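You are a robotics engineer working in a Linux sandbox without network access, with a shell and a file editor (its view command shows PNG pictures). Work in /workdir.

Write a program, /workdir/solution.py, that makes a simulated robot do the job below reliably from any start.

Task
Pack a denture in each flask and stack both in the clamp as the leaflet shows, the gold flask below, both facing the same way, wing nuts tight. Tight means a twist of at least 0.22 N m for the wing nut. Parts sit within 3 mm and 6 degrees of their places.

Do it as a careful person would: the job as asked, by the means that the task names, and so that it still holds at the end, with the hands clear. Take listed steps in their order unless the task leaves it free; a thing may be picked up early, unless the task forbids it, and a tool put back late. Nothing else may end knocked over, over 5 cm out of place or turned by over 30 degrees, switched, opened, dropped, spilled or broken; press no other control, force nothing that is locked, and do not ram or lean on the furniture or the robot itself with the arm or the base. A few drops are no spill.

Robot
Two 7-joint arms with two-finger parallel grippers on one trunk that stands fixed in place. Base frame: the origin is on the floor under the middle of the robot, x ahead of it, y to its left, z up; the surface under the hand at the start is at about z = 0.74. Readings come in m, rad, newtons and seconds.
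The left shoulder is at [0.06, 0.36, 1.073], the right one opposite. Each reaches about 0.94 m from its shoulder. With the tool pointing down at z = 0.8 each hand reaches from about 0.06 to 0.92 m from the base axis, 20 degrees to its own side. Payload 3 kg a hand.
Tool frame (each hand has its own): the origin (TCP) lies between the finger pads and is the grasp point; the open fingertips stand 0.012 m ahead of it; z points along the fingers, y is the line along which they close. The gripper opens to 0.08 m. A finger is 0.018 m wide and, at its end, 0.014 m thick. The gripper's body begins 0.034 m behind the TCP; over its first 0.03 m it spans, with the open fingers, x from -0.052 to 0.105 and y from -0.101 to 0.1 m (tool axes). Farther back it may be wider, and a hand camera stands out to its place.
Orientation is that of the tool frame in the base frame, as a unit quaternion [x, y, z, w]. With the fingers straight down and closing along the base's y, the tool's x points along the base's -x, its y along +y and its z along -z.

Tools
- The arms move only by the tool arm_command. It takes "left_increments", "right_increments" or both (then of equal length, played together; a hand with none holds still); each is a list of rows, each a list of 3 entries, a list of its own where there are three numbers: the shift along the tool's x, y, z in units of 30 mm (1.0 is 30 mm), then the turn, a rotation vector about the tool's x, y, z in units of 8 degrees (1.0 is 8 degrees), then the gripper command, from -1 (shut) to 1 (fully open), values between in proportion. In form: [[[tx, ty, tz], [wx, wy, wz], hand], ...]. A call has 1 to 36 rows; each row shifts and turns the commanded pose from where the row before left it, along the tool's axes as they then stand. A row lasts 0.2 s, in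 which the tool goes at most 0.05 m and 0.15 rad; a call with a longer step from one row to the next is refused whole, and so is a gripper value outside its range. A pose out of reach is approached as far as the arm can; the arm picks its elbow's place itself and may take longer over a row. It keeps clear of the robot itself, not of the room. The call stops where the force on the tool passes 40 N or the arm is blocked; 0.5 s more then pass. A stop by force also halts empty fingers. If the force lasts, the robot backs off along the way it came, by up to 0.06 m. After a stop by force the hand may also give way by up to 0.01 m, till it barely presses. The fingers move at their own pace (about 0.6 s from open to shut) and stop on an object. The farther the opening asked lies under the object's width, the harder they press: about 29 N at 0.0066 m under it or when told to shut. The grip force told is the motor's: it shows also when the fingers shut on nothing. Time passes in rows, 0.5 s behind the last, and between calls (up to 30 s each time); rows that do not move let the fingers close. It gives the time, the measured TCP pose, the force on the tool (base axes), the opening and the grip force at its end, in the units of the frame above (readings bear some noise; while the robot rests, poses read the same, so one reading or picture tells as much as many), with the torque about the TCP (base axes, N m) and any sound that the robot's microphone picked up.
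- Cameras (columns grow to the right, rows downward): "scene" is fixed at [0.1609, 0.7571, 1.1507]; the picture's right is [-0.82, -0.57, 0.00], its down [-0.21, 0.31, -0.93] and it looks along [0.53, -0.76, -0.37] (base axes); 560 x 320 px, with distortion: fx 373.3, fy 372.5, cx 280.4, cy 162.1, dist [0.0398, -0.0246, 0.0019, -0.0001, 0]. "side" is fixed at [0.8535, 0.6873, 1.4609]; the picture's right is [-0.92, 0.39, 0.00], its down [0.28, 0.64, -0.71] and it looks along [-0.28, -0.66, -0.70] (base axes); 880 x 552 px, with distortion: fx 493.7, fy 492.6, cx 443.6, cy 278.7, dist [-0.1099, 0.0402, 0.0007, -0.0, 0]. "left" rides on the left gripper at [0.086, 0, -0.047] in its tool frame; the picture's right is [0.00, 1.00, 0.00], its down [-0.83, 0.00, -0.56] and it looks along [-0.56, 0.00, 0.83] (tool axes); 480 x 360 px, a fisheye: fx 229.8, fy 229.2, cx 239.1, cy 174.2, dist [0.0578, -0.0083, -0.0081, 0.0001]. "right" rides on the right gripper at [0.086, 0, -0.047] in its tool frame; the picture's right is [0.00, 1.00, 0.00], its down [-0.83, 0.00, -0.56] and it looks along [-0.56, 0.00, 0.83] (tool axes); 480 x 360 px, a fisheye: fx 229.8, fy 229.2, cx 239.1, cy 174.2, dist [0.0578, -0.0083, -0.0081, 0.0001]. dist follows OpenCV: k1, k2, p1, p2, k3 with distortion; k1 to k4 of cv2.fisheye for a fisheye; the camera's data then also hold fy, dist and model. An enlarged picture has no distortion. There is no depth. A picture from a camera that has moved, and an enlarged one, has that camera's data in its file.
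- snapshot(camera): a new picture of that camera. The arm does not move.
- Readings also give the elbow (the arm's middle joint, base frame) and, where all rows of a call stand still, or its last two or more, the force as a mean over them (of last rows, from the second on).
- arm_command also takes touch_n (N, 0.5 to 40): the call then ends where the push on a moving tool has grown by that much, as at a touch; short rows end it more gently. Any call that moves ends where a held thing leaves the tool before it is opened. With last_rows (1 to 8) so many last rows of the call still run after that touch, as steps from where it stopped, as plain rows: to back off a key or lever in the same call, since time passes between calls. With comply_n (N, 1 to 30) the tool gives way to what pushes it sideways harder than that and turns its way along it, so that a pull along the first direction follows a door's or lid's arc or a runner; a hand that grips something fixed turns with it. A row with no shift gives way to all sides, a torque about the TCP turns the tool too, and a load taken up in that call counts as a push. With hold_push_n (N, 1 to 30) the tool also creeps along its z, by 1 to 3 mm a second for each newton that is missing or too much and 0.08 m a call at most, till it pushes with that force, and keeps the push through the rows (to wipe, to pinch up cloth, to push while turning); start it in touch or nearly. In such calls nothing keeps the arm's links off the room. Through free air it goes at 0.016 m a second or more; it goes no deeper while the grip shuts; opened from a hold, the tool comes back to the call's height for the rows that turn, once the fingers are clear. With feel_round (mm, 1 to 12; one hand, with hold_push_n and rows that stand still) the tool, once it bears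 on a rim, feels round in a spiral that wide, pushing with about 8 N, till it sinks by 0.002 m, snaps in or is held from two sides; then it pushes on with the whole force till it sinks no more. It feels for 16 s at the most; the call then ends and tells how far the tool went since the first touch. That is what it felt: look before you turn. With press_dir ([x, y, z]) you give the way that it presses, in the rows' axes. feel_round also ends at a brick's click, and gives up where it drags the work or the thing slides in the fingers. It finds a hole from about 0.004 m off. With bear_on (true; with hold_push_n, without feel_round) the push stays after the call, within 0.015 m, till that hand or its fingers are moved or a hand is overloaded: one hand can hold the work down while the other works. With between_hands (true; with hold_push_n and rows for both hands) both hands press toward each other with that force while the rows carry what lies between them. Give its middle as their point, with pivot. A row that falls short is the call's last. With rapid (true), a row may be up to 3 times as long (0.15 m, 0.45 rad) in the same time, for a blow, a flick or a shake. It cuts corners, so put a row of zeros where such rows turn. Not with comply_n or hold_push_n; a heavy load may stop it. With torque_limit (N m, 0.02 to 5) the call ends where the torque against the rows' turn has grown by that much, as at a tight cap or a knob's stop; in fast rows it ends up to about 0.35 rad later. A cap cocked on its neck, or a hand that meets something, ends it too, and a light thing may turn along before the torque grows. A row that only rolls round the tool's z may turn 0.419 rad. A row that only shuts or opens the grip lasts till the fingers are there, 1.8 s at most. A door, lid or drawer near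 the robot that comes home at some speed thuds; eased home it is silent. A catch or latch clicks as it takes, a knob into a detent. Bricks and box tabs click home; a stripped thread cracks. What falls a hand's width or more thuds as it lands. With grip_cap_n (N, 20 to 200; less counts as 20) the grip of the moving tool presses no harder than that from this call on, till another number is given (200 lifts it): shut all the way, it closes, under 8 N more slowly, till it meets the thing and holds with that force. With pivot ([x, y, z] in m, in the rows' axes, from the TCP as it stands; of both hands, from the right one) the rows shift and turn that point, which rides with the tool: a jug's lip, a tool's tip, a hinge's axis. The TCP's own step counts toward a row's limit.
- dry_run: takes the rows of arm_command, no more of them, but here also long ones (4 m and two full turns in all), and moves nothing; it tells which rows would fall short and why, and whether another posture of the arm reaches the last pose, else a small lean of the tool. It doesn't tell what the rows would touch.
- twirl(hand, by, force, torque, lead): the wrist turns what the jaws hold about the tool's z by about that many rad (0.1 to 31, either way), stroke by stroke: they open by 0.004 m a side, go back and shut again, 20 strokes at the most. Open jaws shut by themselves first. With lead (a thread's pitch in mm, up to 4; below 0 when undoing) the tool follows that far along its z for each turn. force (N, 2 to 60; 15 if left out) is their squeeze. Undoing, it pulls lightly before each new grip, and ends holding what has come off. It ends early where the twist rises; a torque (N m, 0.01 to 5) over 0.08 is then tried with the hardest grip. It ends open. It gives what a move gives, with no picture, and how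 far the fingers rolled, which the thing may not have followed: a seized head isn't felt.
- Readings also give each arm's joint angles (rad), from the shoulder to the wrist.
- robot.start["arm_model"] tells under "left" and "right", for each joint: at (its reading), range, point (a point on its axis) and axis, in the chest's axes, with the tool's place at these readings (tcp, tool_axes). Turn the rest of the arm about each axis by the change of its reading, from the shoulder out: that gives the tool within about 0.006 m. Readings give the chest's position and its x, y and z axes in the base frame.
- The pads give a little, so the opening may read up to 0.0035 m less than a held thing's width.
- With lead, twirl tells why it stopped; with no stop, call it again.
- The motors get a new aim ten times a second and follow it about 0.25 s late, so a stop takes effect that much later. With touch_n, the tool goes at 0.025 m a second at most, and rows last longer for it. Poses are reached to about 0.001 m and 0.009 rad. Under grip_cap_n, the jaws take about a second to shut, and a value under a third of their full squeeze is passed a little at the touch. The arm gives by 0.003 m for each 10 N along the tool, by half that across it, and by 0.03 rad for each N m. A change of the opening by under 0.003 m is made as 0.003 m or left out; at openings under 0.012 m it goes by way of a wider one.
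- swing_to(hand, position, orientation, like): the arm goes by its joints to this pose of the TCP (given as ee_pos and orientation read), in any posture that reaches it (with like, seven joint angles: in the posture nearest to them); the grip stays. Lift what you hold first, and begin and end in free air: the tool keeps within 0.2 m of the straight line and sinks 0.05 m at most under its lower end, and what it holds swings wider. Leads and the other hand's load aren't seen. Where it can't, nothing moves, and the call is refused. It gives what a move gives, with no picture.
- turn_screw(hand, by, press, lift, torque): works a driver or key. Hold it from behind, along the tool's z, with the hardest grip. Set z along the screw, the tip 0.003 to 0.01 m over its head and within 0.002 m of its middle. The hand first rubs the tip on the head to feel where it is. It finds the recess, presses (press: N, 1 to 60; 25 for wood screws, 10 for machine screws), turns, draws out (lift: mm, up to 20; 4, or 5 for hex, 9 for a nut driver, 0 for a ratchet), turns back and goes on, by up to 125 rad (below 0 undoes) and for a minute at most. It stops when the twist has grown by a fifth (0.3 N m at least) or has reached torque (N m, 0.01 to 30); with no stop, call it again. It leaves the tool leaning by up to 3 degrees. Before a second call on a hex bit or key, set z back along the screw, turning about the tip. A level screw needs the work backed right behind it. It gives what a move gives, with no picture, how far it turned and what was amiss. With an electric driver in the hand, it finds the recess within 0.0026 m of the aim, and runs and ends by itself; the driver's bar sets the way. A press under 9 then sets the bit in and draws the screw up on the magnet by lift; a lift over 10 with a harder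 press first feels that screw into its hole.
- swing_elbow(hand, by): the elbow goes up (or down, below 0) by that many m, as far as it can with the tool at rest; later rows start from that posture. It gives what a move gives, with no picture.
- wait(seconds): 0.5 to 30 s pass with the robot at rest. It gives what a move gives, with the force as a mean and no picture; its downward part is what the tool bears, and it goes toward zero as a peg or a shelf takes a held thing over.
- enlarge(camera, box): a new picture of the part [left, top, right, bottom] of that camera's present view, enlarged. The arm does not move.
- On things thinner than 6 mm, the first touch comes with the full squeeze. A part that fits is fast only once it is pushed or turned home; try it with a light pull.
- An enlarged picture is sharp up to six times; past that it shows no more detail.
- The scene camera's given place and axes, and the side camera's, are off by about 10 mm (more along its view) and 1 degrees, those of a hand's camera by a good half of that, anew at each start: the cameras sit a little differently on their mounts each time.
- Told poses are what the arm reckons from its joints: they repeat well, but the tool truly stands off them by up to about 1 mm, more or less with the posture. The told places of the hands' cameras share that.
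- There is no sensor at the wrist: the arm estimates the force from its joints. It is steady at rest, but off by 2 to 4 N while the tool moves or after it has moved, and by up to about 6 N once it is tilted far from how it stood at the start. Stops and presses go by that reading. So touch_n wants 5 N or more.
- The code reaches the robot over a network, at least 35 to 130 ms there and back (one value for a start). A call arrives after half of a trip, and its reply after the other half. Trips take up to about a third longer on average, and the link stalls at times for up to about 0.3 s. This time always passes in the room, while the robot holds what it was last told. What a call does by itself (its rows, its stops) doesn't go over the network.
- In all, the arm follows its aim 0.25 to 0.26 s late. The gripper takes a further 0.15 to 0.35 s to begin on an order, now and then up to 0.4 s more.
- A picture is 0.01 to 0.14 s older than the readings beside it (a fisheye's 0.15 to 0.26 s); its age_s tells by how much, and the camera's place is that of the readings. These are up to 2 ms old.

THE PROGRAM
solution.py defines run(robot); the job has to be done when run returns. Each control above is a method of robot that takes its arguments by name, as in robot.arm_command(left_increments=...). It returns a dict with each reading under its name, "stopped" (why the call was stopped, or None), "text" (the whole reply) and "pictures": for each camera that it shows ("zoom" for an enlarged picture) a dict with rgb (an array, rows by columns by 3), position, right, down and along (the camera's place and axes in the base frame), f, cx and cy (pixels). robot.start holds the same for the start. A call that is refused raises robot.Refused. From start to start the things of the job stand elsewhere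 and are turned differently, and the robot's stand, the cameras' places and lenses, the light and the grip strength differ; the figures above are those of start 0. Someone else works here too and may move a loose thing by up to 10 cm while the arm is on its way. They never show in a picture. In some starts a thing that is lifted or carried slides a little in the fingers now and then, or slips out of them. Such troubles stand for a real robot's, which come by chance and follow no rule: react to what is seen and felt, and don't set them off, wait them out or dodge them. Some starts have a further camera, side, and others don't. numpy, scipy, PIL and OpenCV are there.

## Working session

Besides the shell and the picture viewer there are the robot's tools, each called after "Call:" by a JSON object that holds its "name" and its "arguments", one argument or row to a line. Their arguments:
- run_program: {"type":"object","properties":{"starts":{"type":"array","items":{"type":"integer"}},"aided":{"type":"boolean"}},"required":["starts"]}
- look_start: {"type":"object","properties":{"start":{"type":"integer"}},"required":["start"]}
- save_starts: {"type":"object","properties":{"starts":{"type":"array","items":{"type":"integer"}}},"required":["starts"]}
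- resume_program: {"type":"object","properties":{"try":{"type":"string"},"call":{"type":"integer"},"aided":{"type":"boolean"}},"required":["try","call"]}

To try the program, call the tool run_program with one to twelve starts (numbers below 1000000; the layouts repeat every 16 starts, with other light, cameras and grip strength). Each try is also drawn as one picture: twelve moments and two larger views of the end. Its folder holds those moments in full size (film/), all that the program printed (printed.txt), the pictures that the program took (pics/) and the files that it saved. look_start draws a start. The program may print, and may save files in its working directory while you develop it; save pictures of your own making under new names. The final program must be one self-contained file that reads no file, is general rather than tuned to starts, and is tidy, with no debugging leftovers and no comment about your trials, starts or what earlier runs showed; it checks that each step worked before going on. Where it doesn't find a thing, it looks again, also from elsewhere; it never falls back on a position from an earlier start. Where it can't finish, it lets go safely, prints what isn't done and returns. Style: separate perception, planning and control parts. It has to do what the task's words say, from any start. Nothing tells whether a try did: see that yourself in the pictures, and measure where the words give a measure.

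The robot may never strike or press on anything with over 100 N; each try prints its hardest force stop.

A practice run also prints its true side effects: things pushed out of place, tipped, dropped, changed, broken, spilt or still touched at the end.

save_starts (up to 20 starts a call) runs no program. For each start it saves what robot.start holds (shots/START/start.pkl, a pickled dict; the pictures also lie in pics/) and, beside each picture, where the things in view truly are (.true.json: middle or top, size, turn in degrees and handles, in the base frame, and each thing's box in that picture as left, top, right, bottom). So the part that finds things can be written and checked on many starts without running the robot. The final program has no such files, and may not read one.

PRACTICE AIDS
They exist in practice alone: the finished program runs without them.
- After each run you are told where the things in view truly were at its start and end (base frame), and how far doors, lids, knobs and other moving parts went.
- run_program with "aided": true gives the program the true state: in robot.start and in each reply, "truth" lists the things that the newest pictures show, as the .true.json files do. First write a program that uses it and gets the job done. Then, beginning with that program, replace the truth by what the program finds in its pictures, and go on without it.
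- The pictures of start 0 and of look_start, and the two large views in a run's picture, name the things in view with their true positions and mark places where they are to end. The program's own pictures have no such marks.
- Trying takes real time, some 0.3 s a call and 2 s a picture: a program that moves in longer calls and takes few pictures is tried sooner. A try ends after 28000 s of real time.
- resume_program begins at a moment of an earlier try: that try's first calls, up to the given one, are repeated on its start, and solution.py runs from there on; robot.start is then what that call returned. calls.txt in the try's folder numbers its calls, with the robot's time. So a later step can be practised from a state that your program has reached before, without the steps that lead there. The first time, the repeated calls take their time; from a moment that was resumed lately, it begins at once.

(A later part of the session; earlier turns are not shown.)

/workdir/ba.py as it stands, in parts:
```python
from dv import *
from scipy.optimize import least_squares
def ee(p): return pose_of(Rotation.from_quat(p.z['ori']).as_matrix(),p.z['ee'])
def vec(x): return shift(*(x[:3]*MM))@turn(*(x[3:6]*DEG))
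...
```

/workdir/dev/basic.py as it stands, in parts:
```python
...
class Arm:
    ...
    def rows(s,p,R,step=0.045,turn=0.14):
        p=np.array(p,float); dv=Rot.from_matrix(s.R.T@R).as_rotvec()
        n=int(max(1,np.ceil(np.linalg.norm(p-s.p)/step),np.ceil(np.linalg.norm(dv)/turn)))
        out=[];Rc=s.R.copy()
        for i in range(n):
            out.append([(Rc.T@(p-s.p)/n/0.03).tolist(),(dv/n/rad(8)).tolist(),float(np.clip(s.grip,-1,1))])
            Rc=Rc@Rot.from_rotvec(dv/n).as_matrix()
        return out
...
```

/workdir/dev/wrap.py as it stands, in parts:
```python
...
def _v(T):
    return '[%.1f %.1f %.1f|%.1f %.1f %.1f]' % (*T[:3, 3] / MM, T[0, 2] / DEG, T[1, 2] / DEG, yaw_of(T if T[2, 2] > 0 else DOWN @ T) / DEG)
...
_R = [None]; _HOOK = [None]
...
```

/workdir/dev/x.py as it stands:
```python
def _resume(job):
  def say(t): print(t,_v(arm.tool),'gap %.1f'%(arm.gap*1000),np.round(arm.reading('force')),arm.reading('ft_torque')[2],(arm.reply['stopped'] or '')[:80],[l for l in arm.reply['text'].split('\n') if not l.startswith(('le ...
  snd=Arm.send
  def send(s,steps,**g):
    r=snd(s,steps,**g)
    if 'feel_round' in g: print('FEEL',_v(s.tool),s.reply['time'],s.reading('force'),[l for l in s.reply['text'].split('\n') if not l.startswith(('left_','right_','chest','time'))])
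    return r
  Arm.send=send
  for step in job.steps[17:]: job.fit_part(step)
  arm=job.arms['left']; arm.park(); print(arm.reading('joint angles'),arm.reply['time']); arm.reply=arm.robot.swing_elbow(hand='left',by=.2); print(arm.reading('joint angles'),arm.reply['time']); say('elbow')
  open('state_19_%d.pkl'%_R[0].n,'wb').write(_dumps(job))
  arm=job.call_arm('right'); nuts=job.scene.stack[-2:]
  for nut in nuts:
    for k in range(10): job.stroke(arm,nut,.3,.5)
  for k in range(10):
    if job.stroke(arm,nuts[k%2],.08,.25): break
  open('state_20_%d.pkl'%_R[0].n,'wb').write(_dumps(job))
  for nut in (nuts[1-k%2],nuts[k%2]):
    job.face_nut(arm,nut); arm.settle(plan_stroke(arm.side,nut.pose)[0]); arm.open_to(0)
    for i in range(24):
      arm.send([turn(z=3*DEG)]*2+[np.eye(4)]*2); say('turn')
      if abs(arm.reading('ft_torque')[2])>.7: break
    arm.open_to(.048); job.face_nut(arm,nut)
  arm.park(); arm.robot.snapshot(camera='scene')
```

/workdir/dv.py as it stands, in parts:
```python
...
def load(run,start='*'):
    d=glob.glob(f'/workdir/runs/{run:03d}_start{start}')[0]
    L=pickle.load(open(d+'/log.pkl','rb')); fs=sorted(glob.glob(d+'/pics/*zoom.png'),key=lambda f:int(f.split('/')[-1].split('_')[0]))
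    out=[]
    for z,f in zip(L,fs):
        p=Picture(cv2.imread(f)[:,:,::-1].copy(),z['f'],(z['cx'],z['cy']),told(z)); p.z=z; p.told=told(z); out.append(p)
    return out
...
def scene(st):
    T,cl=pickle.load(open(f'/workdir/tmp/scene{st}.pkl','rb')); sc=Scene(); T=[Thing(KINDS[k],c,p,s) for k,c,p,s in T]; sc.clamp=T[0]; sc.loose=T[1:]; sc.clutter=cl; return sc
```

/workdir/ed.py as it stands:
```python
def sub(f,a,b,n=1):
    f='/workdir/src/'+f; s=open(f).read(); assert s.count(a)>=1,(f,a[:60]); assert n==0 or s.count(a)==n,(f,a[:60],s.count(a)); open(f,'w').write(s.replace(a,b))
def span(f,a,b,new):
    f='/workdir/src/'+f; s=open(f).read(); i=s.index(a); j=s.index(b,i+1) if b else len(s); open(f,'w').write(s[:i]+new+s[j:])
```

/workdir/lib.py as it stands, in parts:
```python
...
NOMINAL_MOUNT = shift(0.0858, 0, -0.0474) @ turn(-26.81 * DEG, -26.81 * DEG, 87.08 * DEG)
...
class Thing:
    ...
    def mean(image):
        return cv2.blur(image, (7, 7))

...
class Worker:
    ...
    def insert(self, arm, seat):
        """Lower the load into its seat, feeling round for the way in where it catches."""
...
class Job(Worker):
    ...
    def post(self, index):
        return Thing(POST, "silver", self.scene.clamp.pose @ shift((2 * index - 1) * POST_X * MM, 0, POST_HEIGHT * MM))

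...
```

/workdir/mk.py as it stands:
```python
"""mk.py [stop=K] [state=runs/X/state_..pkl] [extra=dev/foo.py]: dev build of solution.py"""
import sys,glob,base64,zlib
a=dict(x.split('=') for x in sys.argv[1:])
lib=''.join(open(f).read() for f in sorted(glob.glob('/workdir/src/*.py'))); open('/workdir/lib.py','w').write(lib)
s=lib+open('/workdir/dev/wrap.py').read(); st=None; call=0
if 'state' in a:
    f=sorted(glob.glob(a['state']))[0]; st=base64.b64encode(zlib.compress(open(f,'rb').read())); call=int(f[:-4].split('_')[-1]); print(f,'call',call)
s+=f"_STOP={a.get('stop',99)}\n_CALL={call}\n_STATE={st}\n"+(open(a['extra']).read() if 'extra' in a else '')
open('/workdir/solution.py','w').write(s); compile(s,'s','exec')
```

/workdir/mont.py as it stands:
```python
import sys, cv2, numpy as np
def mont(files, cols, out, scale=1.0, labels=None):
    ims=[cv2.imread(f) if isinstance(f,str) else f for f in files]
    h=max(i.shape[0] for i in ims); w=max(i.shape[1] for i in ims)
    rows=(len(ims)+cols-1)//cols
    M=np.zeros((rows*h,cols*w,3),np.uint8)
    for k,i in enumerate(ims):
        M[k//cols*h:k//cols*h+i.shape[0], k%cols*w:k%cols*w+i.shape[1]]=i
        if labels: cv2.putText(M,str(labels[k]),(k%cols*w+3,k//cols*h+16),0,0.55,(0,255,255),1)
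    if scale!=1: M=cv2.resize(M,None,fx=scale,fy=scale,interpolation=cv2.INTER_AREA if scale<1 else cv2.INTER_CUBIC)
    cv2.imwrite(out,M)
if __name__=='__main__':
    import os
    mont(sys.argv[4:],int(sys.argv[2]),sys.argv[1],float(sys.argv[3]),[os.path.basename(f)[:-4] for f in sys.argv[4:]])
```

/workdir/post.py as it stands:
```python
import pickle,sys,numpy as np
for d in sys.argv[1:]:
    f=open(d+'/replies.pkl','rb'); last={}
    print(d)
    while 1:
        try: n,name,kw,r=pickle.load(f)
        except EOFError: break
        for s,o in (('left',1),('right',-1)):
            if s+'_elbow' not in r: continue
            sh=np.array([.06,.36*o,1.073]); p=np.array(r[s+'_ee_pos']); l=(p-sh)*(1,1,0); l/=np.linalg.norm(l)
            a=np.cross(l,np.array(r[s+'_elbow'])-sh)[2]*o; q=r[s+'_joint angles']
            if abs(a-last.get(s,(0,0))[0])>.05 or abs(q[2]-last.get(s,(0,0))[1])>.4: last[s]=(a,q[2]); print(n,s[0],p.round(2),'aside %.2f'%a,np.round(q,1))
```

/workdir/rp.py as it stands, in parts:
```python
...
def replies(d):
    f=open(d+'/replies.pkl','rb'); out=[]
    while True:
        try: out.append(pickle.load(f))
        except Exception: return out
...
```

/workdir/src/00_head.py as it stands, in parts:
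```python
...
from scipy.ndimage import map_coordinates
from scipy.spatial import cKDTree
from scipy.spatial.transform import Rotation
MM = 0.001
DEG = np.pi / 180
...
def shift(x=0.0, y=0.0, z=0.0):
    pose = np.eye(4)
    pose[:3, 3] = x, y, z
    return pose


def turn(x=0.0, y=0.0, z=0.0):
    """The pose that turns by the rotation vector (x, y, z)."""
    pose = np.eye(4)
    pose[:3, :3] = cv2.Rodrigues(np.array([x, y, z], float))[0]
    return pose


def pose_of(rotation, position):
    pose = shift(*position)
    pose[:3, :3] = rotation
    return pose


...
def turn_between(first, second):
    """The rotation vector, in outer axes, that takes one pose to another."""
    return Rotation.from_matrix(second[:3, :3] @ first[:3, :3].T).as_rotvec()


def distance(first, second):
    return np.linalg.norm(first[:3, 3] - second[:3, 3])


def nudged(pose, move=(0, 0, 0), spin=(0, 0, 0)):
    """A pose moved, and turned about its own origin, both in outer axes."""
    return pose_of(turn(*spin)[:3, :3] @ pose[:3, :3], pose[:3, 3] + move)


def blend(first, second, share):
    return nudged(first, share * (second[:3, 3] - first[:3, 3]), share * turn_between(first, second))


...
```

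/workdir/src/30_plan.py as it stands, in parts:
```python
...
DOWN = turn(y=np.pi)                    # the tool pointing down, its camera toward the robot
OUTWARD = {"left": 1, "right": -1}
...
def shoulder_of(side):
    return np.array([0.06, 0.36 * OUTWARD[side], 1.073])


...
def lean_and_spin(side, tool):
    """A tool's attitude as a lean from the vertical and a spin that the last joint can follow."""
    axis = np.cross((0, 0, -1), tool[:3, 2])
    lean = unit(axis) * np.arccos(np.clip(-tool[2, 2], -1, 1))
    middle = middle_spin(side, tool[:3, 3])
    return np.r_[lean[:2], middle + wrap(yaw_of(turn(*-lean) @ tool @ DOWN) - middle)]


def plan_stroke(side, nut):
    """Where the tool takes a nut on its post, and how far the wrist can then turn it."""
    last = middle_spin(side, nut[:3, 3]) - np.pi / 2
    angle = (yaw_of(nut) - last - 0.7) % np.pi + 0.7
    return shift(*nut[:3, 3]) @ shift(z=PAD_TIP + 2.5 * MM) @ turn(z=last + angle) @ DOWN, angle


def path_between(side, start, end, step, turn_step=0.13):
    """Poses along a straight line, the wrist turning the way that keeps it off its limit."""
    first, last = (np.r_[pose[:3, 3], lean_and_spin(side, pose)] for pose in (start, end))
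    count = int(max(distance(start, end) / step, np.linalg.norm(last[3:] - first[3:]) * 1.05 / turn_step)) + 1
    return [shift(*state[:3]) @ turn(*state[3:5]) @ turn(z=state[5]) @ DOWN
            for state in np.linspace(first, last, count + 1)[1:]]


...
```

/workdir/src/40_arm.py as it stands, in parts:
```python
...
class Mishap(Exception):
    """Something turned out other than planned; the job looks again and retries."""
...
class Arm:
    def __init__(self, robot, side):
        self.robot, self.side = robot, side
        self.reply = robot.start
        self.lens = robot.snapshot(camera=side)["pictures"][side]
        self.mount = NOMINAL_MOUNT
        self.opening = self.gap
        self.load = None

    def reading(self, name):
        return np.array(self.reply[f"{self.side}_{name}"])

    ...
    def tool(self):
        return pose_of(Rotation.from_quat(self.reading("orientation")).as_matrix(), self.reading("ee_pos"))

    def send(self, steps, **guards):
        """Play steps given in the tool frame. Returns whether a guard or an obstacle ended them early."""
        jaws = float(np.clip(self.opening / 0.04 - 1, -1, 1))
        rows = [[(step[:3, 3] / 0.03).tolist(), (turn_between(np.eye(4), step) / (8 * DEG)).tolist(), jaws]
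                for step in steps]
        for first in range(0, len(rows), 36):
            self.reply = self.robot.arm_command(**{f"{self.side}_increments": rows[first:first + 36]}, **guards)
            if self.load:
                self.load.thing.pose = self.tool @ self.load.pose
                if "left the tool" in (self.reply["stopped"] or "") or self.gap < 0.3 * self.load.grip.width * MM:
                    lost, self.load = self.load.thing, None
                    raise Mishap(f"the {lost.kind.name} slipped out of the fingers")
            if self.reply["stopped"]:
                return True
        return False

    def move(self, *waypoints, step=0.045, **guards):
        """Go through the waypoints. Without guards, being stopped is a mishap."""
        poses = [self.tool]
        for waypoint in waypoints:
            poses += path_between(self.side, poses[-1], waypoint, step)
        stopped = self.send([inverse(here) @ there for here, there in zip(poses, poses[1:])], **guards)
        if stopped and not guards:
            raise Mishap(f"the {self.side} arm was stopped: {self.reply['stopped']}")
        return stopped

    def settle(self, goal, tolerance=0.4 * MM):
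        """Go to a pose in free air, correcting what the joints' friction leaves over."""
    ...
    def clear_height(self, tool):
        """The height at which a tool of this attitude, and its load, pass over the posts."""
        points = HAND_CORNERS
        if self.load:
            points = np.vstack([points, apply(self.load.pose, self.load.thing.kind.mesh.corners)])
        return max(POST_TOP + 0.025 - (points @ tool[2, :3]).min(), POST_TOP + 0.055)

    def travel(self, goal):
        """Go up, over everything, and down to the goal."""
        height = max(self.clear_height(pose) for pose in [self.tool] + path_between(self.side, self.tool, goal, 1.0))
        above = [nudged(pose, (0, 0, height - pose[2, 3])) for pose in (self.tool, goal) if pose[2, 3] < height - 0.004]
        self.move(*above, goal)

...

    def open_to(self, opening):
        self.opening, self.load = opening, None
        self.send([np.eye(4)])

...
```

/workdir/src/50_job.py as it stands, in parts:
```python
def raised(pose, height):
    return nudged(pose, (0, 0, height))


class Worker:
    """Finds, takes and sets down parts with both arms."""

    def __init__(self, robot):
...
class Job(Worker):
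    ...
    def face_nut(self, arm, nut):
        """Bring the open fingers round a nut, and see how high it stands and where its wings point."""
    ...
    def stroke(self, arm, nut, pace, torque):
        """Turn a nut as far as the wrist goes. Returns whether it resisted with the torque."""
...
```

Call:
{"name": "resume_program", "arguments": {
  "try": "017_start9",
  "call": 566
}}

```text
start 9: the program ran to its end; ended at 1195 s after 262 calls; force stops 0; side effects: none; picture: runs/021_start9/film.png
truly, at the start (base frame, m): flask clamp middle [0.595, 0.078, 0.843], turned -91.0 degrees; gold flask bottom middle [0.483, 0.24, 0.756], turned -116.0 degrees; knock-out disc middle [0.787, 0.412, 0.747], turned -174.0 degrees; plaster mould middle [0.431, 0.37, 0.754], turned -158.0 degrees; upper denture middle [0.724, 0.206, 0.748], turned -2.0 degrees; gold flask top middle [0.609, 0.233, 0.758], turned -102.0 degrees; gold flask lid middle [0.656, 0.36, 0.749], turned -91.0 degrees; silver flask bottom middle [0.562, -0.088, 0.756], turned -83.0 degrees; knock-out disc middle [0.746, -0.233, 0.747], turned 91.0 degrees; plaster mould middle [0.505, -0.207, 0.754], turned 87.0 degrees; upper denture middle [0.43, 0.028, 0.748], turned 106.0 degrees; silver flask top middle [0.676, -0.083, 0.758], turned -97.0 degrees; silver flask lid middle [0.615, -0.212, 0.749], turned 104.0 degrees; pressure bar middle [0.692, 0.075, 0.746], turned -87.0 degrees; red spring middle [0.771, 0.353, 0.751], turned 69.0 degrees; thick washer middle [0.78, 0.134, 0.753], turned -44.0 degrees
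truly, at the end (base frame, m): flask clamp middle [0.595, 0.078, 0.843], turned -91.0 degrees; gold flask bottom middle [0.595, 0.078, 0.77], turned 89.0 degrees; gold flask top middle [0.595, 0.078, 0.799], turned 90.0 degrees; gold flask lid middle [0.595, 0.077, 0.82], turned 89.0 degrees; silver flask bottom middle [0.595, 0.077, 0.838], turned 90.0 degrees; silver flask top middle [0.595, 0.077, 0.867], turned 90.0 degrees; silver flask lid middle [0.595, 0.077, 0.888], turned 90.0 degrees; pressure bar middle [0.595, 0.078, 0.896], turned -91.0 degrees; red spring middle [0.594, 0.015, 0.913], turned 59.0 degrees; thick washer middle [0.594, 0.016, 0.927], turned -39.0 degrees; red spring middle [0.596, 0.139, 0.913], turned 124.0 degrees; thick washer middle [0.596, 0.139, 0.927], turned -28.0 degrees; wing nut middle [0.594, 0.016, 0.941], turned 27.0 degrees; wing nut middle [0.596, 0.14, 0.941], turned -144.0 degrees; blue upper cast middle [0.554, 0.505, 0.761], turned -90.0 degrees; orange mounting plate middle [0.555, 0.605, 0.755], turned -90.0 degrees
<run_path>.Mishap: the right arm was stopped: stopped in row 15 (right hand): the arm was blocked; the commanded pose is now the measured one
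```

```bash
cd /workdir && grep -v "open_to 48\|face_nut" runs/021*/log.txt | cut -c1-330 | grep -v "open_to 0.0 gap 1[56]" | head -90; grep face_nut runs/021*/log.txt | awk '{print $4,$7,$9}' | tr '\n' ';'
```

```text
STEP 17 wing nut call 566 t=0 cpu=0
  #570 inspect/fit_smal NUT 0.76 [438.2 117.7 739.4|0.0 0.0 53.7] d[ 0.1  0.2 -0.6]
  #570 inspect/fit_smal NUT 0.76 [438.1 117.7 739.4|0.2 0.0 53.7] d[-3.1 -1.6 -1.3]
  pick wing nut [438.2 117.7 740.0|0.0 0.0 53.7] left lean 0 cost 0.9 ((0, 0, 5), 90) -> [594.0 14.9 938.2|0.0 0.0 0.0]
  #572 pick/track NUT 0.81 [438.0 118.4 740.0|-0.0 0.0 52.1] d[-0.2  0.7  0. ]
  #574 pick/track NUT 0.79 [438.1 118.8 739.5|0.0 0.0 53.1] d[ 0.2  0.4 -0.5]
  #581 check_lo/check_lo NUT 0.70 [0.4 0.3 13.5|1.0 -1.1 -0.4] d[-0.3  0.6  0.4]
  #585 aim_at_p/track POST 0.81 [594.1 15.6 945.6|-0.0 -0.0 92.2] d[0.1 0.7 0.1]
  #587 check_lo/check_lo NUT 0.74 [0.4 0.1 13.5|0.5 -0.1 -0.0] d[ 0.  -0.3 -0. ]
  #590 lower -0.3 F[ 0.7 -0.2  1.9]
  #591 open_to 23.0 gap 22.7 N 0 F[-1.  1. -1.] [594.5 14.9 949.2|-0.5 -0.2 0.3]
  #595 fit_part/confirm_ NUT 0.83 [594.4 15.6 938.3|-1.0 -0.4 -0.3] d[ 0.3 -0.   0.1]
STEP 18 wing nut call 595 t=740 cpu=3
  #600 inspect/fit_smal NUT 0.76 [794.5 -114.2 738.0|-0.0 0.0 23.5] d[-0.2  0.7 -2. ]
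  #600 inspect/fit_smal NUT 0.73 [795.0 -113.9 738.0|-1.5 -0.8 23.5] d[-2.9 -0.9 -2.8]
  pick wing nut [794.5 -114.2 740.0|0.0 0.0 23.5] right lean 0 cost 1.9 ((0, 0, 5), 90) -> [595.5 138.9 938.2|0.0 0.0 0.0]
  #602 pick/track NUT 0.82 [793.6 -114.6 739.4|-0.0 -0.0 24.1] d[-0.9 -0.4 -0.6]
  #604 pick/track NUT 0.74 [793.4 -114.7 739.9|-0.0 -0.0 23.0] d[-0.3 -0.1 -0.1]
  #611 check_lo/check_lo NUT 0.70 [-0.6 0.1 13.2|0.6 -0.0 0.3] d[-0.3  0.5  0.1]
  #615 aim_at_p/track POST 0.74 [596.1 139.7 944.8|-0.0 -0.0 89.0] d[ 0.5  0.8 -0.7]
  #617 check_lo/check_lo NUT 0.69 [-0.4 0.2 13.3|0.2 -0.7 0.3] d[0.1 0.1 0.1]
  #619 lower -0.3 F[ 0.8 -0.2  4. ]
  #620 open_to 23.0 gap 22.6 N 0 F[2. 1. 0.] [595.3 139.3 951.2|-0.2 -0.7 0.3]
  #624 fit_part/confirm_ NUT 0.73 [595.6 139.7 938.2|-0.4 -0.2 0.5] d[-0.4 -0.  -0. ]
[-2.283  1.175  2.34   2.744 -0.731  1.459  0.574] 743.0
  #625 TEXT '0.178]\nleft_elbow: [-0.111, 0.4492, 1.337]\nleft hand out of reach, approached as far as the arm can: row 1\nright_ee_pos: [0.5956, 0.1396, 1.0386]\nrigh'
[-2.822  0.862  2.758  2.789 -0.312  1.197  0.178] 776.5
elbow [359.5 389.3 1061.1|-0.2 0.1 0.2] gap 22.7 [ 1.  2. -1.] -0.02  []
  #763 STOP stopped in row 4 (right hand): the torque grew by the amount asked; the commanded pose is now the measured one
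turn [594.4 15.4 945.6|-0.1 -0.2 -165.1] gap 15.4 [ 1.  1. -1.] -0.04  []
turn [594.4 15.4 945.6|-0.2 -0.2 -159.3] gap 15.4 [ 2. -0. -0.] -0.11  []
turn [594.6 15.4 945.6|-0.2 -0.2 -153.0] gap 15.4 [ 1.  2. -1.] -0.13  []
turn [594.5 15.4 945.6|-0.3 -0.2 -147.1] gap 15.4 [ 1.  0. -0.] -0.09  []
turn [594.5 15.3 945.5|-0.3 -0.1 -141.0] gap 15.4 [ 0.  1. -0.] -0.11  []
turn [594.5 15.3 945.5|-0.3 -0.2 -135.1] gap 15.4 [ 1.  2. -1.] 0.0  []
turn [594.5 15.2 945.5|-0.4 -0.2 -129.1] gap 15.4 [1. 2. 0.] -0.16  []
turn [594.5 15.2 945.5|-0.4 -0.2 -123.0] gap 15.4 [-3. -1.  0.] -0.16  []
turn [594.4 15.1 945.5|-0.5 -0.1 -117.1] gap 15.4 [-3. -0.  1.] 0.03  []
turn [594.4 15.1 945.4|-0.4 -0.2 -111.1] gap 15.4 [-2. -1.  0.] -0.07  []
turn [594.3 15.1 945.4|-0.4 -0.1 -105.2] gap 15.4 [-2. -0. -0.] -0.14  []
turn [594.3 15.1 945.4|-0.4 -0.1 -99.5] gap 15.4 [-3. -0.  0.] -0.03  []
turn [594.3 15.1 945.4|-0.5 -0.2 -93.3] gap 15.4 [-3.  0. -1.] 0.07  []
turn [594.2 15.1 945.4|-0.5 -0.2 -87.4] gap 15.4 [-3. -2. -0.] -0.14  []
turn [594.2 15.1 945.4|-0.4 -0.0 -81.2] gap 15.4 [-2. -1. -1.] -0.34  []
turn [594.1 15.1 945.4|-0.5 -0.1 -75.5] gap 15.4 [-3. -2. -1.] -0.19  []
turn [594.1 15.1 945.4|-0.4 -0.2 -69.2] gap 15.4 [-3. -1. -0.] -0.08  []
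turn [594.1 15.1 945.4|-0.5 -0.2 -63.3] gap 15.4 [-3. -1. -1.] -0.04  []
turn [593.9 15.0 945.3|-0.5 -0.1 -57.1] gap 15.4 [-2. -1.  0.] -0.01  []
turn [593.9 15.1 945.3|-0.4 -0.0 -51.3] gap 15.4 [-1. -1.  0.] -0.2  []
turn [593.8 15.1 945.3|-0.3 0.0 -45.0] gap 15.4 [-2. -1. -1.] -0.27  []
turn [593.8 15.1 945.3|-0.4 -0.2 -39.3] gap 15.2 [-2. -1. -2.] 0.04  []
turn [593.8 15.2 945.3|-0.6 -0.1 -33.0] gap 15.2 [-2. -1. -2.] -0.07  []
turn [593.8 15.2 945.3|-0.6 -0.0 -27.4] gap 15.2 [-2. -1. -1.] -0.09  []
turn [596.2 139.4 946.2|0.1 0.2 -175.0] gap 15.2 [1. 1. 1.] 0.0  []
turn [596.2 139.3 946.1|0.1 0.2 -168.7] gap 15.2 [1. 1. 1.] -0.02  []
turn [596.1 139.2 946.1|0.1 0.2 -163.2] gap 15.2 [1. 1. 1.] -0.04  []
turn [596.1 139.2 946.1|0.2 0.1 -157.2] gap 15.2 [ 1. -2.  2.] -0.37  []
turn [596.1 139.1 946.1|0.3 0.1 -151.1] gap 15.2 [ 0. -2.  2.] -0.24  []
turn [596.0 139.3 946.0|0.3 0.0 -145.1] gap 15.2 [ 1. -2.  3.] -0.01  []
turn [596.0 139.3 945.9|0.2 -0.1 -138.9] gap 15.2 [ 0. -1.  3.] -0.07  []
turn [595.9 139.3 945.9|0.3 -0.1 -133.0] gap 15.2 [ 0. -1.  2.] -0.16  []
turn [595.9 139.2 945.9|0.3 -0.2 -127.2] gap 15.2 [ 0. -1.  2.] -0.09  []
turn [595.8 139.1 945.9|0.1 -0.1 -120.9] gap 15.2 [ 0. -1.  2.] -0.06  []
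turn [595.8 139.1 945.9|0.2 -0.1 -115.1] gap 15.2 [ 0. -1.  2.] -0.17  []
turn [595.7 139.1 945.8|0.2 -0.1 -109.2] gap 15.2 [-2. -4.  2.] -0.08  []
turn [595.7 139.1 945.8|-0.1 -0.1 -102.8] gap 15.2 [-2. -4.  3.] -0.19  []
turn [595.7 139.1 945.8|-0.1 -0.3 -96.9] gap 15.2 [-2. -4.  2.] -0.19  []
turn [595.6 139.1 945.8|-0.1 -0.2 -91.1] gap 15.2 [-2. -3.  3.] -0.29  []
turn [595.5 139.1 945.8|-0.3 -0.2 -85.2] gap 15.2 [-2. -3.  2.] -0.13  []
turn [595.5 139.1 945.8|-0.2 -0.1 -79.1] gap 15.0 [-3. -3.  3.] -0.28  []
turn [595.2 138.9 945.8|-0.1 -0.4 -73.2] gap 15.0 [-2. -4.  2.] -0.06  []
turn [595.1 138.9 945.8|-0.0 -0.2 -67.2] gap 15.0 [-2. -3.  3.] -0.13  []
turn [595.1 138.9 945.8|-0.1 -0.3 -61.1] gap 15.0 [-2. -3.  2.] -0.09  []
turn [595.0 138.9 945.9|-0.1 -0.1 -54.9] gap 15.0 [-2. -2.  3.] -0.15  []
turn [595.0 139.0 945.8|-0.2 -0.2 -48.9] gap 15.0 [-3. -3.  3.] -0.01  []
turn [594.9 139.1 945.8|-0.0 -0.3 -43.2] gap 15.0 [-2. -2.  2.] -0.18  []
turn [594.9 139.2 945.8|-0.1 -0.3 -37.1] gap 15.0 [-2. -1.  2.] -0.12  []
  #828 STOP stopped in row 15 (right hand): the arm was blocked; the commanded pose is now the measured one
  #828 MISHAP the right arm was stopped: stopped in row 15 (right hand): the arm was blocked; the commanded pose is now the measured one
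Traceback (most recent call last):
  File "solution.py", line 1719, in run
    _resume(job)
    ~~~~~~~^^^^^
  File "solution.py", line 1750, in _resume
    arm.park(); arm.robot.snapshot(camera='scene')
    ~~~~~~~~^^
  File "solution.py", line 1282, in park
    self.travel(goal)
    ~~~~~~~~~~~^^^^^^
  File "solution.py", line 1277, in travel
0.77 938.4|-0.5 -0.6];0.76 937.1|0.2 170.3];0.75 936.6|0.2 -9.9];0.74 936.0|0.2 170.0];0.76 935.3|0.2 -10.2];0.77 934.7|0.1 170.1];0.77 934.0|0.2 -9.3];0.74 933.6|0.1 169.7];0.76 932.7|0.1 -9.7];0.75 931.9|0.2 170.2];0.75 938.1|-0.4 0.2];0.75 937.2|0.4 177.1];0.75 936.7|0.2 -2.0];0.76 936.0|0.2 177.9];0.76 935.2|0.2 -2.1];0.76 934.6|0.1 178.0];0.75 933.9|0.2 -2.4];0.76 933.3|0.1 178.1];0.74 933.1|0.2 -2.6];0.73 932.3|-0.0 177.6];0.75 932.2|-0.3 -10.3];0.75 932.0|-0.4 -1.7];0.76 931.7|-0.5 170.8];0.81 930.3|0.2 -153.0];0.77 931.2|-0.4 -179.1];0.86 930.3|-0.0 -144.6];
```

```bash
cd /workdir
python post.py runs/021* | grep " r "; ls runs/021_start9 | head -20; python - <<'E'
import sys; sys.path.insert(0,'/workdir')
from rp import *
R=replies('/workdir/runs/021_start9')
print(R[-1][3]['text']); print(R[-3][3]['right_joint angles'], R[-1][3].keys())
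print([r['right_ft_torque'][2] for n,name,kw,r in R if 'right_ft_torque' in r and n<700])
E
```

```text
626 r [0.59 0.02 0.98] aside 0.09 [-0.1  0.6  0.8  1.7 -0.5  1.1 -2.2]
632 r [0.59 0.02 0.95] aside 0.03 [ 0.4  0.4  0.2  1.8 -0.1  0.9  0.9]
635 r [0.59 0.02 0.95] aside 0.09 [-0.   0.6  0.7  1.8 -0.5  1.  -2.1]
640 r [0.59 0.02 0.95] aside 0.02 [ 0.4  0.4  0.2  1.8 -0.1  0.9  0.9]
643 r [0.6  0.02 0.95] aside 0.08 [ 0.   0.6  0.7  1.8 -0.4  1.  -2.1]
646 r [0.59 0.02 0.95] aside 0.02 [ 0.4  0.4  0.2  1.8 -0.1  0.9  0.9]
649 r [0.59 0.02 0.95] aside 0.08 [ 0.   0.5  0.7  1.8 -0.4  1.  -2.1]
651 r [0.59 0.02 0.95] aside 0.02 [ 0.5  0.4  0.2  1.8 -0.1  0.9  0.8]
654 r [0.59 0.02 0.95] aside 0.08 [ 0.   0.5  0.7  1.8 -0.4  1.  -2.1]
658 r [0.59 0.02 0.95] aside 0.02 [ 0.5  0.4  0.2  1.8 -0.1  0.9  0.8]
661 r [0.59 0.02 0.95] aside 0.07 [ 0.1  0.5  0.6  1.8 -0.4  1.  -2.1]
664 r [0.59 0.02 0.95] aside 0.02 [ 0.5  0.4  0.1  1.8 -0.1  0.9  0.8]
667 r [0.59 0.02 0.95] aside 0.07 [ 0.1  0.5  0.6  1.8 -0.4  1.  -2.1]
669 r [0.59 0.02 0.95] aside 0.01 [ 0.5  0.4  0.1  1.8 -0.1  0.9  0.8]
672 r [0.59 0.01 0.95] aside 0.07 [ 0.1  0.5  0.6  1.8 -0.4  1.  -2.1]
677 r [0.59 0.02 0.95] aside 0.01 [ 0.5  0.4  0.1  1.8 -0.1  0.9  0.8]
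680 r [0.59 0.02 0.95] aside 0.07 [ 0.1  0.5  0.6  1.8 -0.4  1.  -2.1]
682 r [0.59 0.02 0.95] aside 0.01 [ 0.5  0.4  0.1  1.8 -0.1  0.9  0.8]
685 r [0.59 0.02 0.95] aside 0.07 [ 0.1  0.5  0.6  1.8 -0.4  1.  -2.1]
687 r [0.59 0.02 0.95] aside 0.01 [ 0.5  0.4  0.1  1.8 -0.1  0.9  0.8]
689 r [0.6  0.14 0.98] aside 0.07 [ 0.3  0.8  0.6  1.3 -0.4  1.2 -2.2]
694 r [0.6  0.14 0.95] aside 0.01 [ 0.7  0.7  0.1  1.4 -0.1  1.1  0.8]
697 r [0.6  0.14 0.95] aside 0.07 [ 0.3  0.8  0.6  1.3 -0.4  1.2 -2.1]
699 r [0.6  0.14 0.95] aside 0.01 [ 0.7  0.7  0.1  1.4 -0.1  1.1  0.8]
702 r [0.6  0.14 0.95] aside 0.07 [ 0.3  0.8  0.6  1.3 -0.4  1.2 -2.1]
704 r [0.6  0.14 0.95] aside 0.01 [ 0.7  0.7  0.1  1.4 -0.   1.1  0.8]
707 r [0.59 0.14 0.95] aside 0.07 [ 0.3  0.8  0.6  1.3 -0.4  1.1 -2.1]
711 r [0.6  0.14 0.95] aside 0.01 [ 0.7  0.7  0.1  1.4 -0.   1.1  0.8]
714 r [0.6  0.14 0.95] aside 0.07 [ 0.3  0.8  0.6  1.3 -0.4  1.1 -2.1]
718 r [0.6  0.14 0.95] aside 0.01 [ 0.7  0.7  0.1  1.4 -0.   1.1  0.8]
721 r [0.6  0.14 0.95] aside 0.07 [ 0.3  0.8  0.6  1.3 -0.4  1.1 -2.1]
725 r [0.6  0.14 0.95] aside 0.01 [ 0.7  0.7  0.1  1.4 -0.   1.1  0.8]
728 r [0.6  0.14 0.95] aside 0.07 [ 0.3  0.8  0.6  1.4 -0.4  1.1 -2.1]
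730 r [0.6  0.14 0.95] aside 0.01 [ 0.7  0.7  0.1  1.4 -0.   1.1  0.8]
733 r [0.59 0.14 0.95] aside 0.07 [ 0.3  0.8  0.6  1.3 -0.4  1.1 -2.1]
736 r [0.6  0.14 0.95] aside 0.01 [ 0.7  0.7  0.1  1.4 -0.   1.1  0.8]
739 r [0.6  0.14 0.95] aside 0.07 [ 0.3  0.8  0.6  1.3 -0.4  1.1 -2.1]
741 r [0.6  0.14 0.95] aside 0.01 [ 0.7  0.7  0.1  1.4 -0.   1.1  0.8]
744 r [0.6  0.14 0.95] aside 0.07 [ 0.3  0.8  0.6  1.3 -0.4  1.1 -2.1]
746 r [0.59 0.14 0.95] aside 0.01 [ 0.7  0.7  0.1  1.4 -0.   1.1  0.8]
748 r [0.6  0.01 0.97] aside 0.06 [ 0.1  0.5  0.5  1.8 -0.3  1.  -2.2]
754 r [0.59 0.02 0.95] aside 0.01 [ 0.5  0.4  0.1  1.8 -0.   0.9  0.5]
757 r [0.6  0.14 0.97] aside 0.05 [ 0.4  0.7  0.5  1.3 -0.4  1.2 -2.2]
762 r [0.6  0.14 0.95] aside 0.00 [ 0.7  0.7  0.   1.4 -0.   1.1  0.5]
765 r [0.59 0.02 0.97] aside 0.05 [ 0.2  0.4  0.4  1.8 -0.2  1.  -2.2]
792 r [0.59 0.02 0.95] aside 0.00 [ 0.6  0.4  0.   1.8 -0.   0.9  0. ]
796 r [0.59 0.14 0.97] aside 0.05 [ 0.4  0.7  0.4  1.3 -0.3  1.2 -2.2]
823 r [0.6  0.14 0.95] aside 0.00 [ 0.7  0.7  0.   1.4 -0.   1.1 -0.1]
828 r [ 0.37 -0.36  1.05] aside 0.06 [ 0.3 -0.8 -0.2  2.8 -0.2  1.1  0.1]
calls.txt
film
film.png
log.txt
pics
printed.txt
replies.pkl
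solution.py
state_17_566.pkl
state_18_595.pkl
state_19_625.pkl
state_20_764.pkl
time: 1195.0
left_ee_pos: [0.3596, 0.3897, 1.0611]
left_orientation: [0.001, 1.0, 0.001, -0.002]
left_force: [0.7, 1.7, -1.1]
left_ft_torque: [-0.11, 0.07, -0.05]
left_finger_gap: 0.0227
left_grip_force: 0.1
left_joint angles: [-2.793, 0.871, 2.731, 2.787, -0.333, 1.204, 0.199]
left_elbow: [-0.1098, 0.457, 1.334]
right_ee_pos: [0.374, -0.3553, 1.0508]
right_orientation: [-0.02, 1.0, 0.009, 0.004]
right_force: [1.0, 1.3, -1.1]
right_ft_torque: [-0.15, 0.03, -0.09]
right_finger_gap: 0.0482
right_grip_force: 0.2
right_joint angles: [0.255, -0.768, -0.241, 2.794, -0.166, 1.096, 0.113]
right_elbow: [-0.0919, -0.4201, 1.3558]
right joints allow a turn about the tool's z of: [2.967, -4.538]
the right forearm leant on something, up to 68 N
chest position: [-0.0, 0.0002, 1.073]
chest axes: [[1.0, 0.0, 0.0], [0.0, 1.0, -0.0003], [0.0, 0.0003, 1.0]]
hardest press of base, trunk or arm so far: 32 N
stops so far: 1
stopped in row 15 (right hand): the arm was blocked; the commanded pose is now the measured one
[0.742, 0.702, 0.012, 1.358, -0.012, 1.087, 0.11] dict_keys(['stopped', 'text', 'time', 'left_ee_pos', 'left_orientation', 'left_force', 'left_ft_torque', 'left_finger_gap', 'left_grip_force', 'left_joint angles', 'left_elbow', 'right_ee_pos', 'right_orientation', 'right_force', 'right_ft_torque', 'right_finger_gap', 'right_grip_force', 'right_joint angles', 'right_elbow', "right joints allow a turn about the tool's z of", 'the right forearm leant on something, up to 68 N', 'chest position', 'chest axes', 'hardest press of base, trunk or arm so far', 'stops so far', 'stopped in row 15 (right hand)', 'pictures'])
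[-0.19, -0.13, -0.09, -0.04, -0.19, -0.23, -0.23, -0.22, -0.21, -0.22, -0.22, 0.07, -0.12, -0.11, -0.12, -0.12, -0.15, -0.15, -0.15, -0.09, -0.05, -0.03, 0.1, -0.22, -0.02, 0.04, -0.17, -0.04, -0.04, -0.01, -0.1, -0.03, 0.06, -0.08, 0.11, 0.16, 0.15, -0.18, -0.15, -0.21, -0.03, -0.06, -0.13, -0.05, -0.04, 0.01, -0.04, -0.01, -0.1, -0.05, -0.09, -0.03, -0.14, -0.11, 0.1, -0.04, -0.05, 0.15, 0.08, -0.01, 0.0, 0.02, 0.06, -0.09, -0.09, -0.06, -0.04, -0.05, -0.04, -0.05, -0.19, -0.17, -0.2, -0.32, -0.05, -0.01, 0.01, -0.03, -0.1, -0.17, -0.17, -0.13, -0.14, -0.12, -0.08, -0.07, -0.05, -0.19, -0.16, 0.03, 0.04, 0.05, 0.03, -0.27, -0.14, -0.03, -0.12, 0.0, -0.15, -0.05, -0.12, -0.16]
```

View /workdir/runs/021_start9/film.png

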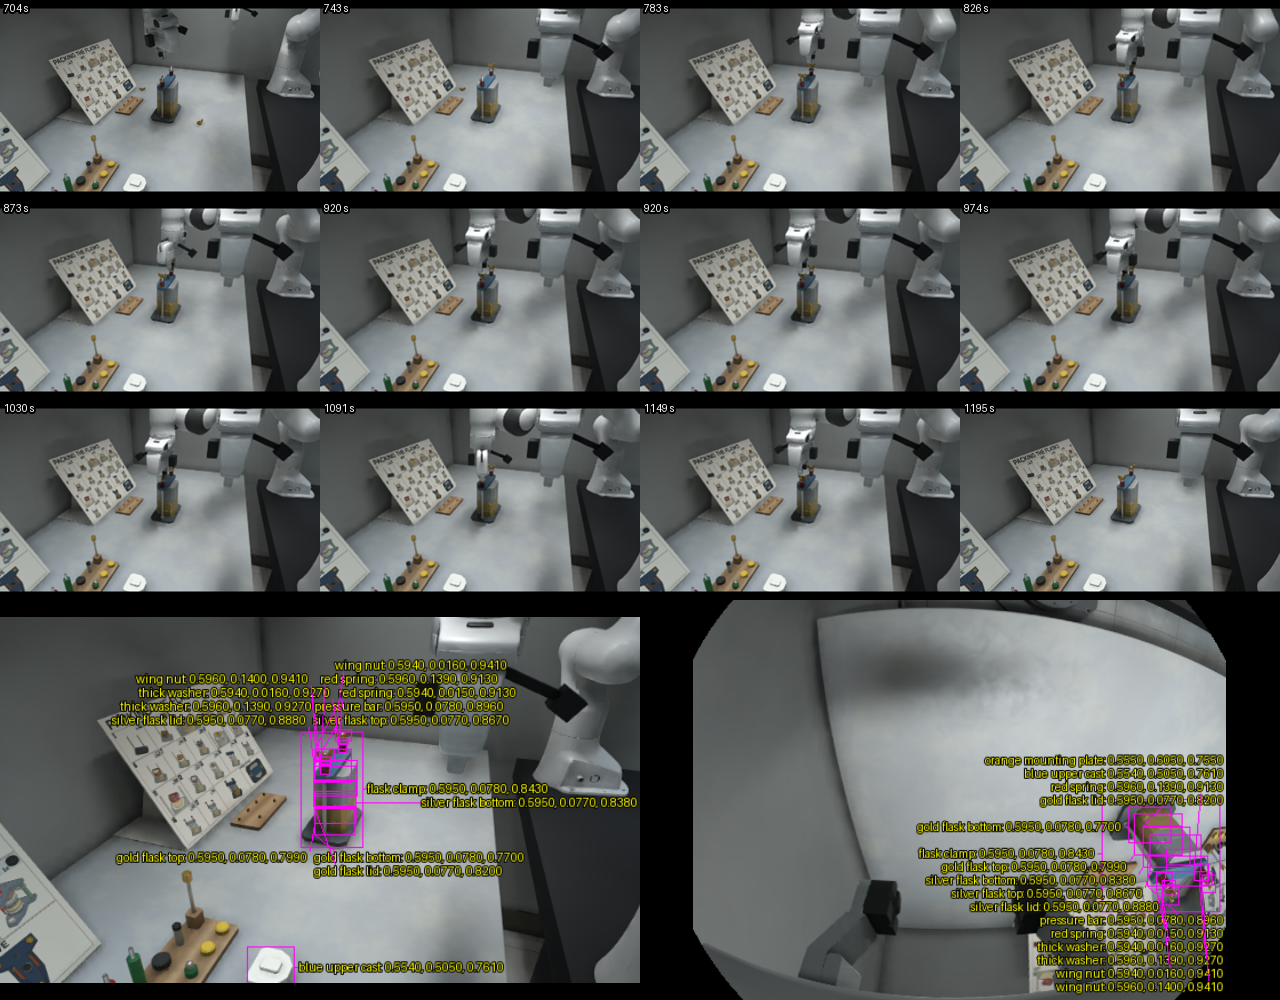

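```bash
cd /workdir
grep -n -A12 "def fk" dev/probe.py; python - <<'E'
import pickle,glob
s=pickle.load(open(sorted(glob.glob('/workdir/shots/*/start.pkl'))[0],'rb')); print(s['arm_model'])
E
```

```text
1:def fk(model,q):
2-    T=np.eye(4); out=[]
3-    for at,p,a,qq in zip(model['at'],model['point'],model['axis'],q):
4-        p=np.array(p); a=np.array(a)
5-        out.append((T[:3,:3]@p+T[:3,3]+[0,0,1.0731],T[:3,:3]@a))
6-        M=np.eye(4); M[:3,:3]=Rot.from_rotvec(a*(qq-at)).as_matrix(); M[:3,3]=p-M[:3,:3]@p; T=T@M
7-    return out
8-def run(robot):
9-    A={s:Arm(robot,s) for s in ('left','right')}
10-    c=np.array([.5865,.0565,.9455]); u=np.array([np.cos(rad(83.5)),np.sin(rad(83.5)),0])*.062
11-    for s,o in (('left',1),('right',-1)):
12-        b=A['right' if o>0 else 'left']; b.go([b.p[0],b.p[1],1.05],DOWN); b.go([0.40,-0.40*o,1.05],DOWN)
13-        a=A[s]; post=c+o*u; M=robot.start['arm_model'][s]
{'left': {'at': [0.1213, 0.13893, 0.08831, 1.96367, -0.01396, 1.03934, 0.21468], 'range': [[-2.86234, 2.86234], [-1.72788, 1.72788], [-2.86234, 2.86234], [0.10472, 3.03687], [-2.86234, 2.86234], [-0.57596, 3.12414], [-3.64774, 2.07694]], 'point': [[0.06, 0.36, 0.0], [0.06, 0.36, 0.0], [0.1034, 0.3547, 0.313], [0.1834, 0.3376, 0.3016], [0.5478, 0.2588, 0.1782], [0.5478, 0.2588, 0.1782], [0.6338, 0.24, 0.0712]], 'axis': [[0.0, 0.0, -1.0], [0.1211, 0.9926, 0.0], [-0.1375, 0.0168, -0.9904], [0.2073, 0.9782, -0.0122], [-0.8421, 0.1848, 0.5066], [0.2142, 0.9768, -0.0002], [-0.0001, 0.0002, 1.0]], 'slides': [False, False, False, False, False, False, False], 'tcp': [0.6338, 0.24, -0.0288], 'tool_axes': [[-1.0, 0.0013, -0.0001], [0.0013, 1.0, -0.0002], [0.0001, -0.0002, -1.0]]}, 'right': {'at': [0.19949, -0.1878, 0.09093, 2.33054, 0.02042, 0.99711, 0.27768], 'range': [[-2.86234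, 2.86234], [-1.72788, 1.72788], [-2.86234, 2.86234], [0.10472, 3.03687], [-2.86234, 2.86234], [-0.57596, 3.12414], [-3.64774, 2.07694]], 'point': [[0.06, -0.36, 0.0], [0.06, -0.36, 0.0], [0.0022, -0.3717, 0.3104], [0.0798, -0.3484, 0.3258], [0.4327, -0.246, 0.187], [0.4327, -0.246, 0.187], [0.5174, -0.2218, 0.0801]], 'axis': [[0.0, 0.0, 1.0], [-0.1982, 0.9802, 0.0], [-0.183, -0.037, 0.9824], [-0.2848, 0.9585, -0.0169], [0.8082, 0.2305, -0.5419], [-0.2742, 0.9617, 0.0002], [0.0008, 0.0004, -1.0]], 'slides': [False, False, False, False, False, False, False], 'tcp': [0.5175, -0.2218, -0.0199], 'tool_axes': [[-1.0, -0.0001, -0.0008], [-0.0001, 1.0, 0.0004], [0.0008, 0.0004, -1.0]]}}
```

```bash
cd /workdir && python - <<'E'
from ed import *
sub('00_head.py','from scipy.spatial import cKDTree','from scipy.optimize import least_squares\nfrom scipy.spatial import cKDTree')
sub('30_plan.py','def plan_stroke(','''class Linkage:
    """An arm's joints, as the robot describes them."""

    def __init__(self, side, start):
        self.side, self.chest = side, shift(*start["chest position"])
        self.model = {name: np.array(values) for name, values in start["arm_model"][side].items()}

    def tool_at(self, joints):
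        pose = self.chest
        for point, axis, angle in zip(self.model["point"], self.model["axis"], joints - self.model["at"]):
            pose = pose @ shift(*point) @ turn(*axis * angle) @ shift(*-point)
        return pose @ pose_of(self.model["tool_axes"].T, self.model["tcp"])

    def joints_for(self, tool):
        """The joint angles that reach a pose with the elbow upright."""
        def miss(free):
            pose = self.tool_at(np.insert(free, 2, 0))
            return np.r_[(pose - tool)[:3, 3], 0.3 * turn_between(tool, pose)]

        x, y, _ = tool[:3, 3] - shoulder_of(self.side)
        bearing, spin = OUTWARD[self.side] * np.array([np.arctan2(y, x), lean_and_spin(self.side, tool)[2]])
        low, high = np.delete(self.model["range"], 2, 0).T
        guess = np.clip([-bearing, 0.3, 1.9, 0, 1.0, spin - bearing], low + 0.1, high - 0.1)
        return np.insert(least_squares(miss, guess, bounds=(low, high)).x, 2, 0)


def plan_stroke(''')
sub('40_arm.py','        self.mount = NOMINAL_MOUNT\n','        self.linkage = Linkage(side, robot.start)\n        self.mount = NOMINAL_MOUNT\n')
span('40_arm.py','            self.reply = self.robot.arm_command','    def move(','''            if self.take_reply(self.robot.arm_command(**{f"{self.side}_increments": rows[first:first + 36]}, **guards)):
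                return True
        return False

    def take_reply(self, reply):
        """Note the readings after a motion. Returns why it was stopped, if it was."""
        self.reply = reply
        if self.load:
            self.load.thing.pose = self.tool @ self.load.pose
            if "left the tool" in (reply["stopped"] or "") or self.gap < 0.3 * self.load.grip.width * MM:
                lost, self.load = self.load.thing, None
                raise Mishap(f"the {lost.kind.name} slipped out of the fingers")
        return reply["stopped"]

''')
span('40_arm.py','    def travel(','    def open_to','''    def rise_to(self, height):
        if self.tool[2, 3] < height - 0.004:
            self.move(at_least(self.tool, height))

    def travel(self, goal):
        """Go up, over everything, and down to the goal. Far ways go by the joints, which keeps the elbow upright."""
        height = max(self.clear_height(pose) for pose in [self.tool] + path_between(self.side, self.tool, goal, 1.0))
        self.rise_to(height)
        if np.linalg.norm((self.tool - goal)[:2, 3]) < 0.11 and np.linalg.norm(turn_between(self.tool, goal)) < 0.6:
            self.move(at_least(goal, height), goal)
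            return
        way = np.linspace(self.reading("joint angles"), self.linkage.joints_for(at_least(goal, height)), 12)
        sag = max(0, *(self.clear_height(pose) - pose[2, 3] for pose in map(self.linkage.tool_at, way)))
        self.rise_to(self.tool[2, 3] + sag)
        above = at_least(goal, max(height, goal[2, 3]) + sag)
        try:
            if self.take_reply(self.robot.swing_to(hand=self.side, position=above[:3, 3].tolist(),
                                                   orientation=Rotation.from_matrix(above[:3, :3]).as_quat().tolist(),
                                                   like=self.linkage.joints_for(above).tolist())):
                raise Mishap(f"the {self.side} arm was stopped: {self.reply['stopped']}")
        except self.robot.Refused:
            self.move(above)
        if distance(self.tool, goal) > 4 * MM or not self.load and abs(self.gap - self.opening) > 2 * MM:
            self.move(goal)

    def park(self):
        goal = shift(0.38, 0.38 * OUTWARD[self.side], 1.06) @ DOWN
        if distance(self.tool, goal) > 0.04:
            self.travel(goal)

''')
sub('50_job.py','''def raised(pose, height):
    return nudged(pose, (0, 0, height))


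''','')
sub('00_head.py','def blend(first, second, share):\n    return nudged(first, share * (second[:3, 3] - first[:3, 3]), share * turn_between(first, second))\n','''def raised(pose, height):
    return nudged(pose, (0, 0, height))


def at_least(pose, z):
    return raised(pose, max(z - pose[2, 3], 0))
''')
open('dev/x.py','w').write('''def _resume(job):
  def say(t): print(t,arm.reply['time'],_v(arm.tool),'gap %.1f'%(arm.gap*1000),np.round(arm.reading('force')),arm.reading('ft_torque')[2],[l for l in arm.reply['text'].split('\\n') if not l.startswith(('left','right','chest','time'))])
  arm=job.arms['right']; nuts=job.scene.stack[-2:]
  job.stroke(arm,nuts[0],.3,.5)
  for rep,nut in enumerate((nuts[1],nuts[0],nuts[1],nuts[0])):
    job.face_nut(arm,nut); tool,angle=plan_stroke(arm.side,nut.pose); arm.settle(tool); arm.open_to(0); out=[]
    for i in range(int(angle/DEG/5)):
      arm.send([turn(z=5*DEG)]); out.append(float(arm.reading('ft_torque')[2]))
      if abs(np.mean(out[-2:]))>(.6,.6,1.0,1.0)[rep]: break
    print('TORQUE',out); say('end')
    arm.reply=arm.robot.wait(seconds=2); say('wait')
    arm.open_to(.048); say('open'); job.face_nut(arm,nut)
  for g in (shift(.8,-.35,.95)@turn(z=1.5)@DOWN, shift(.4,-.2,.9)@turn(z=-1.)@DOWN, shift(.7,-.15,.9)@turn(z=2.)@DOWN@turn(y=.8), shift(.45,-.1,.9)@turn(z=0.)@DOWN@turn(y=-.6)):
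    t=arm.reply['time']; n=_R[0].n; arm.travel(g); say('travel'); print(_R[0].n-n,arm.reply['time']-t,arm.reading('joint angles'),arm.linkage.joints_for(g).round(2))
  arm.park(); say('park')
''')
E
grep -n "blend" src/*; python mk.py 'state=runs/021_start9/state_20*' extra=dev/x.py
```

```text
runs/021_start9/state_20_764.pkl call 764
```

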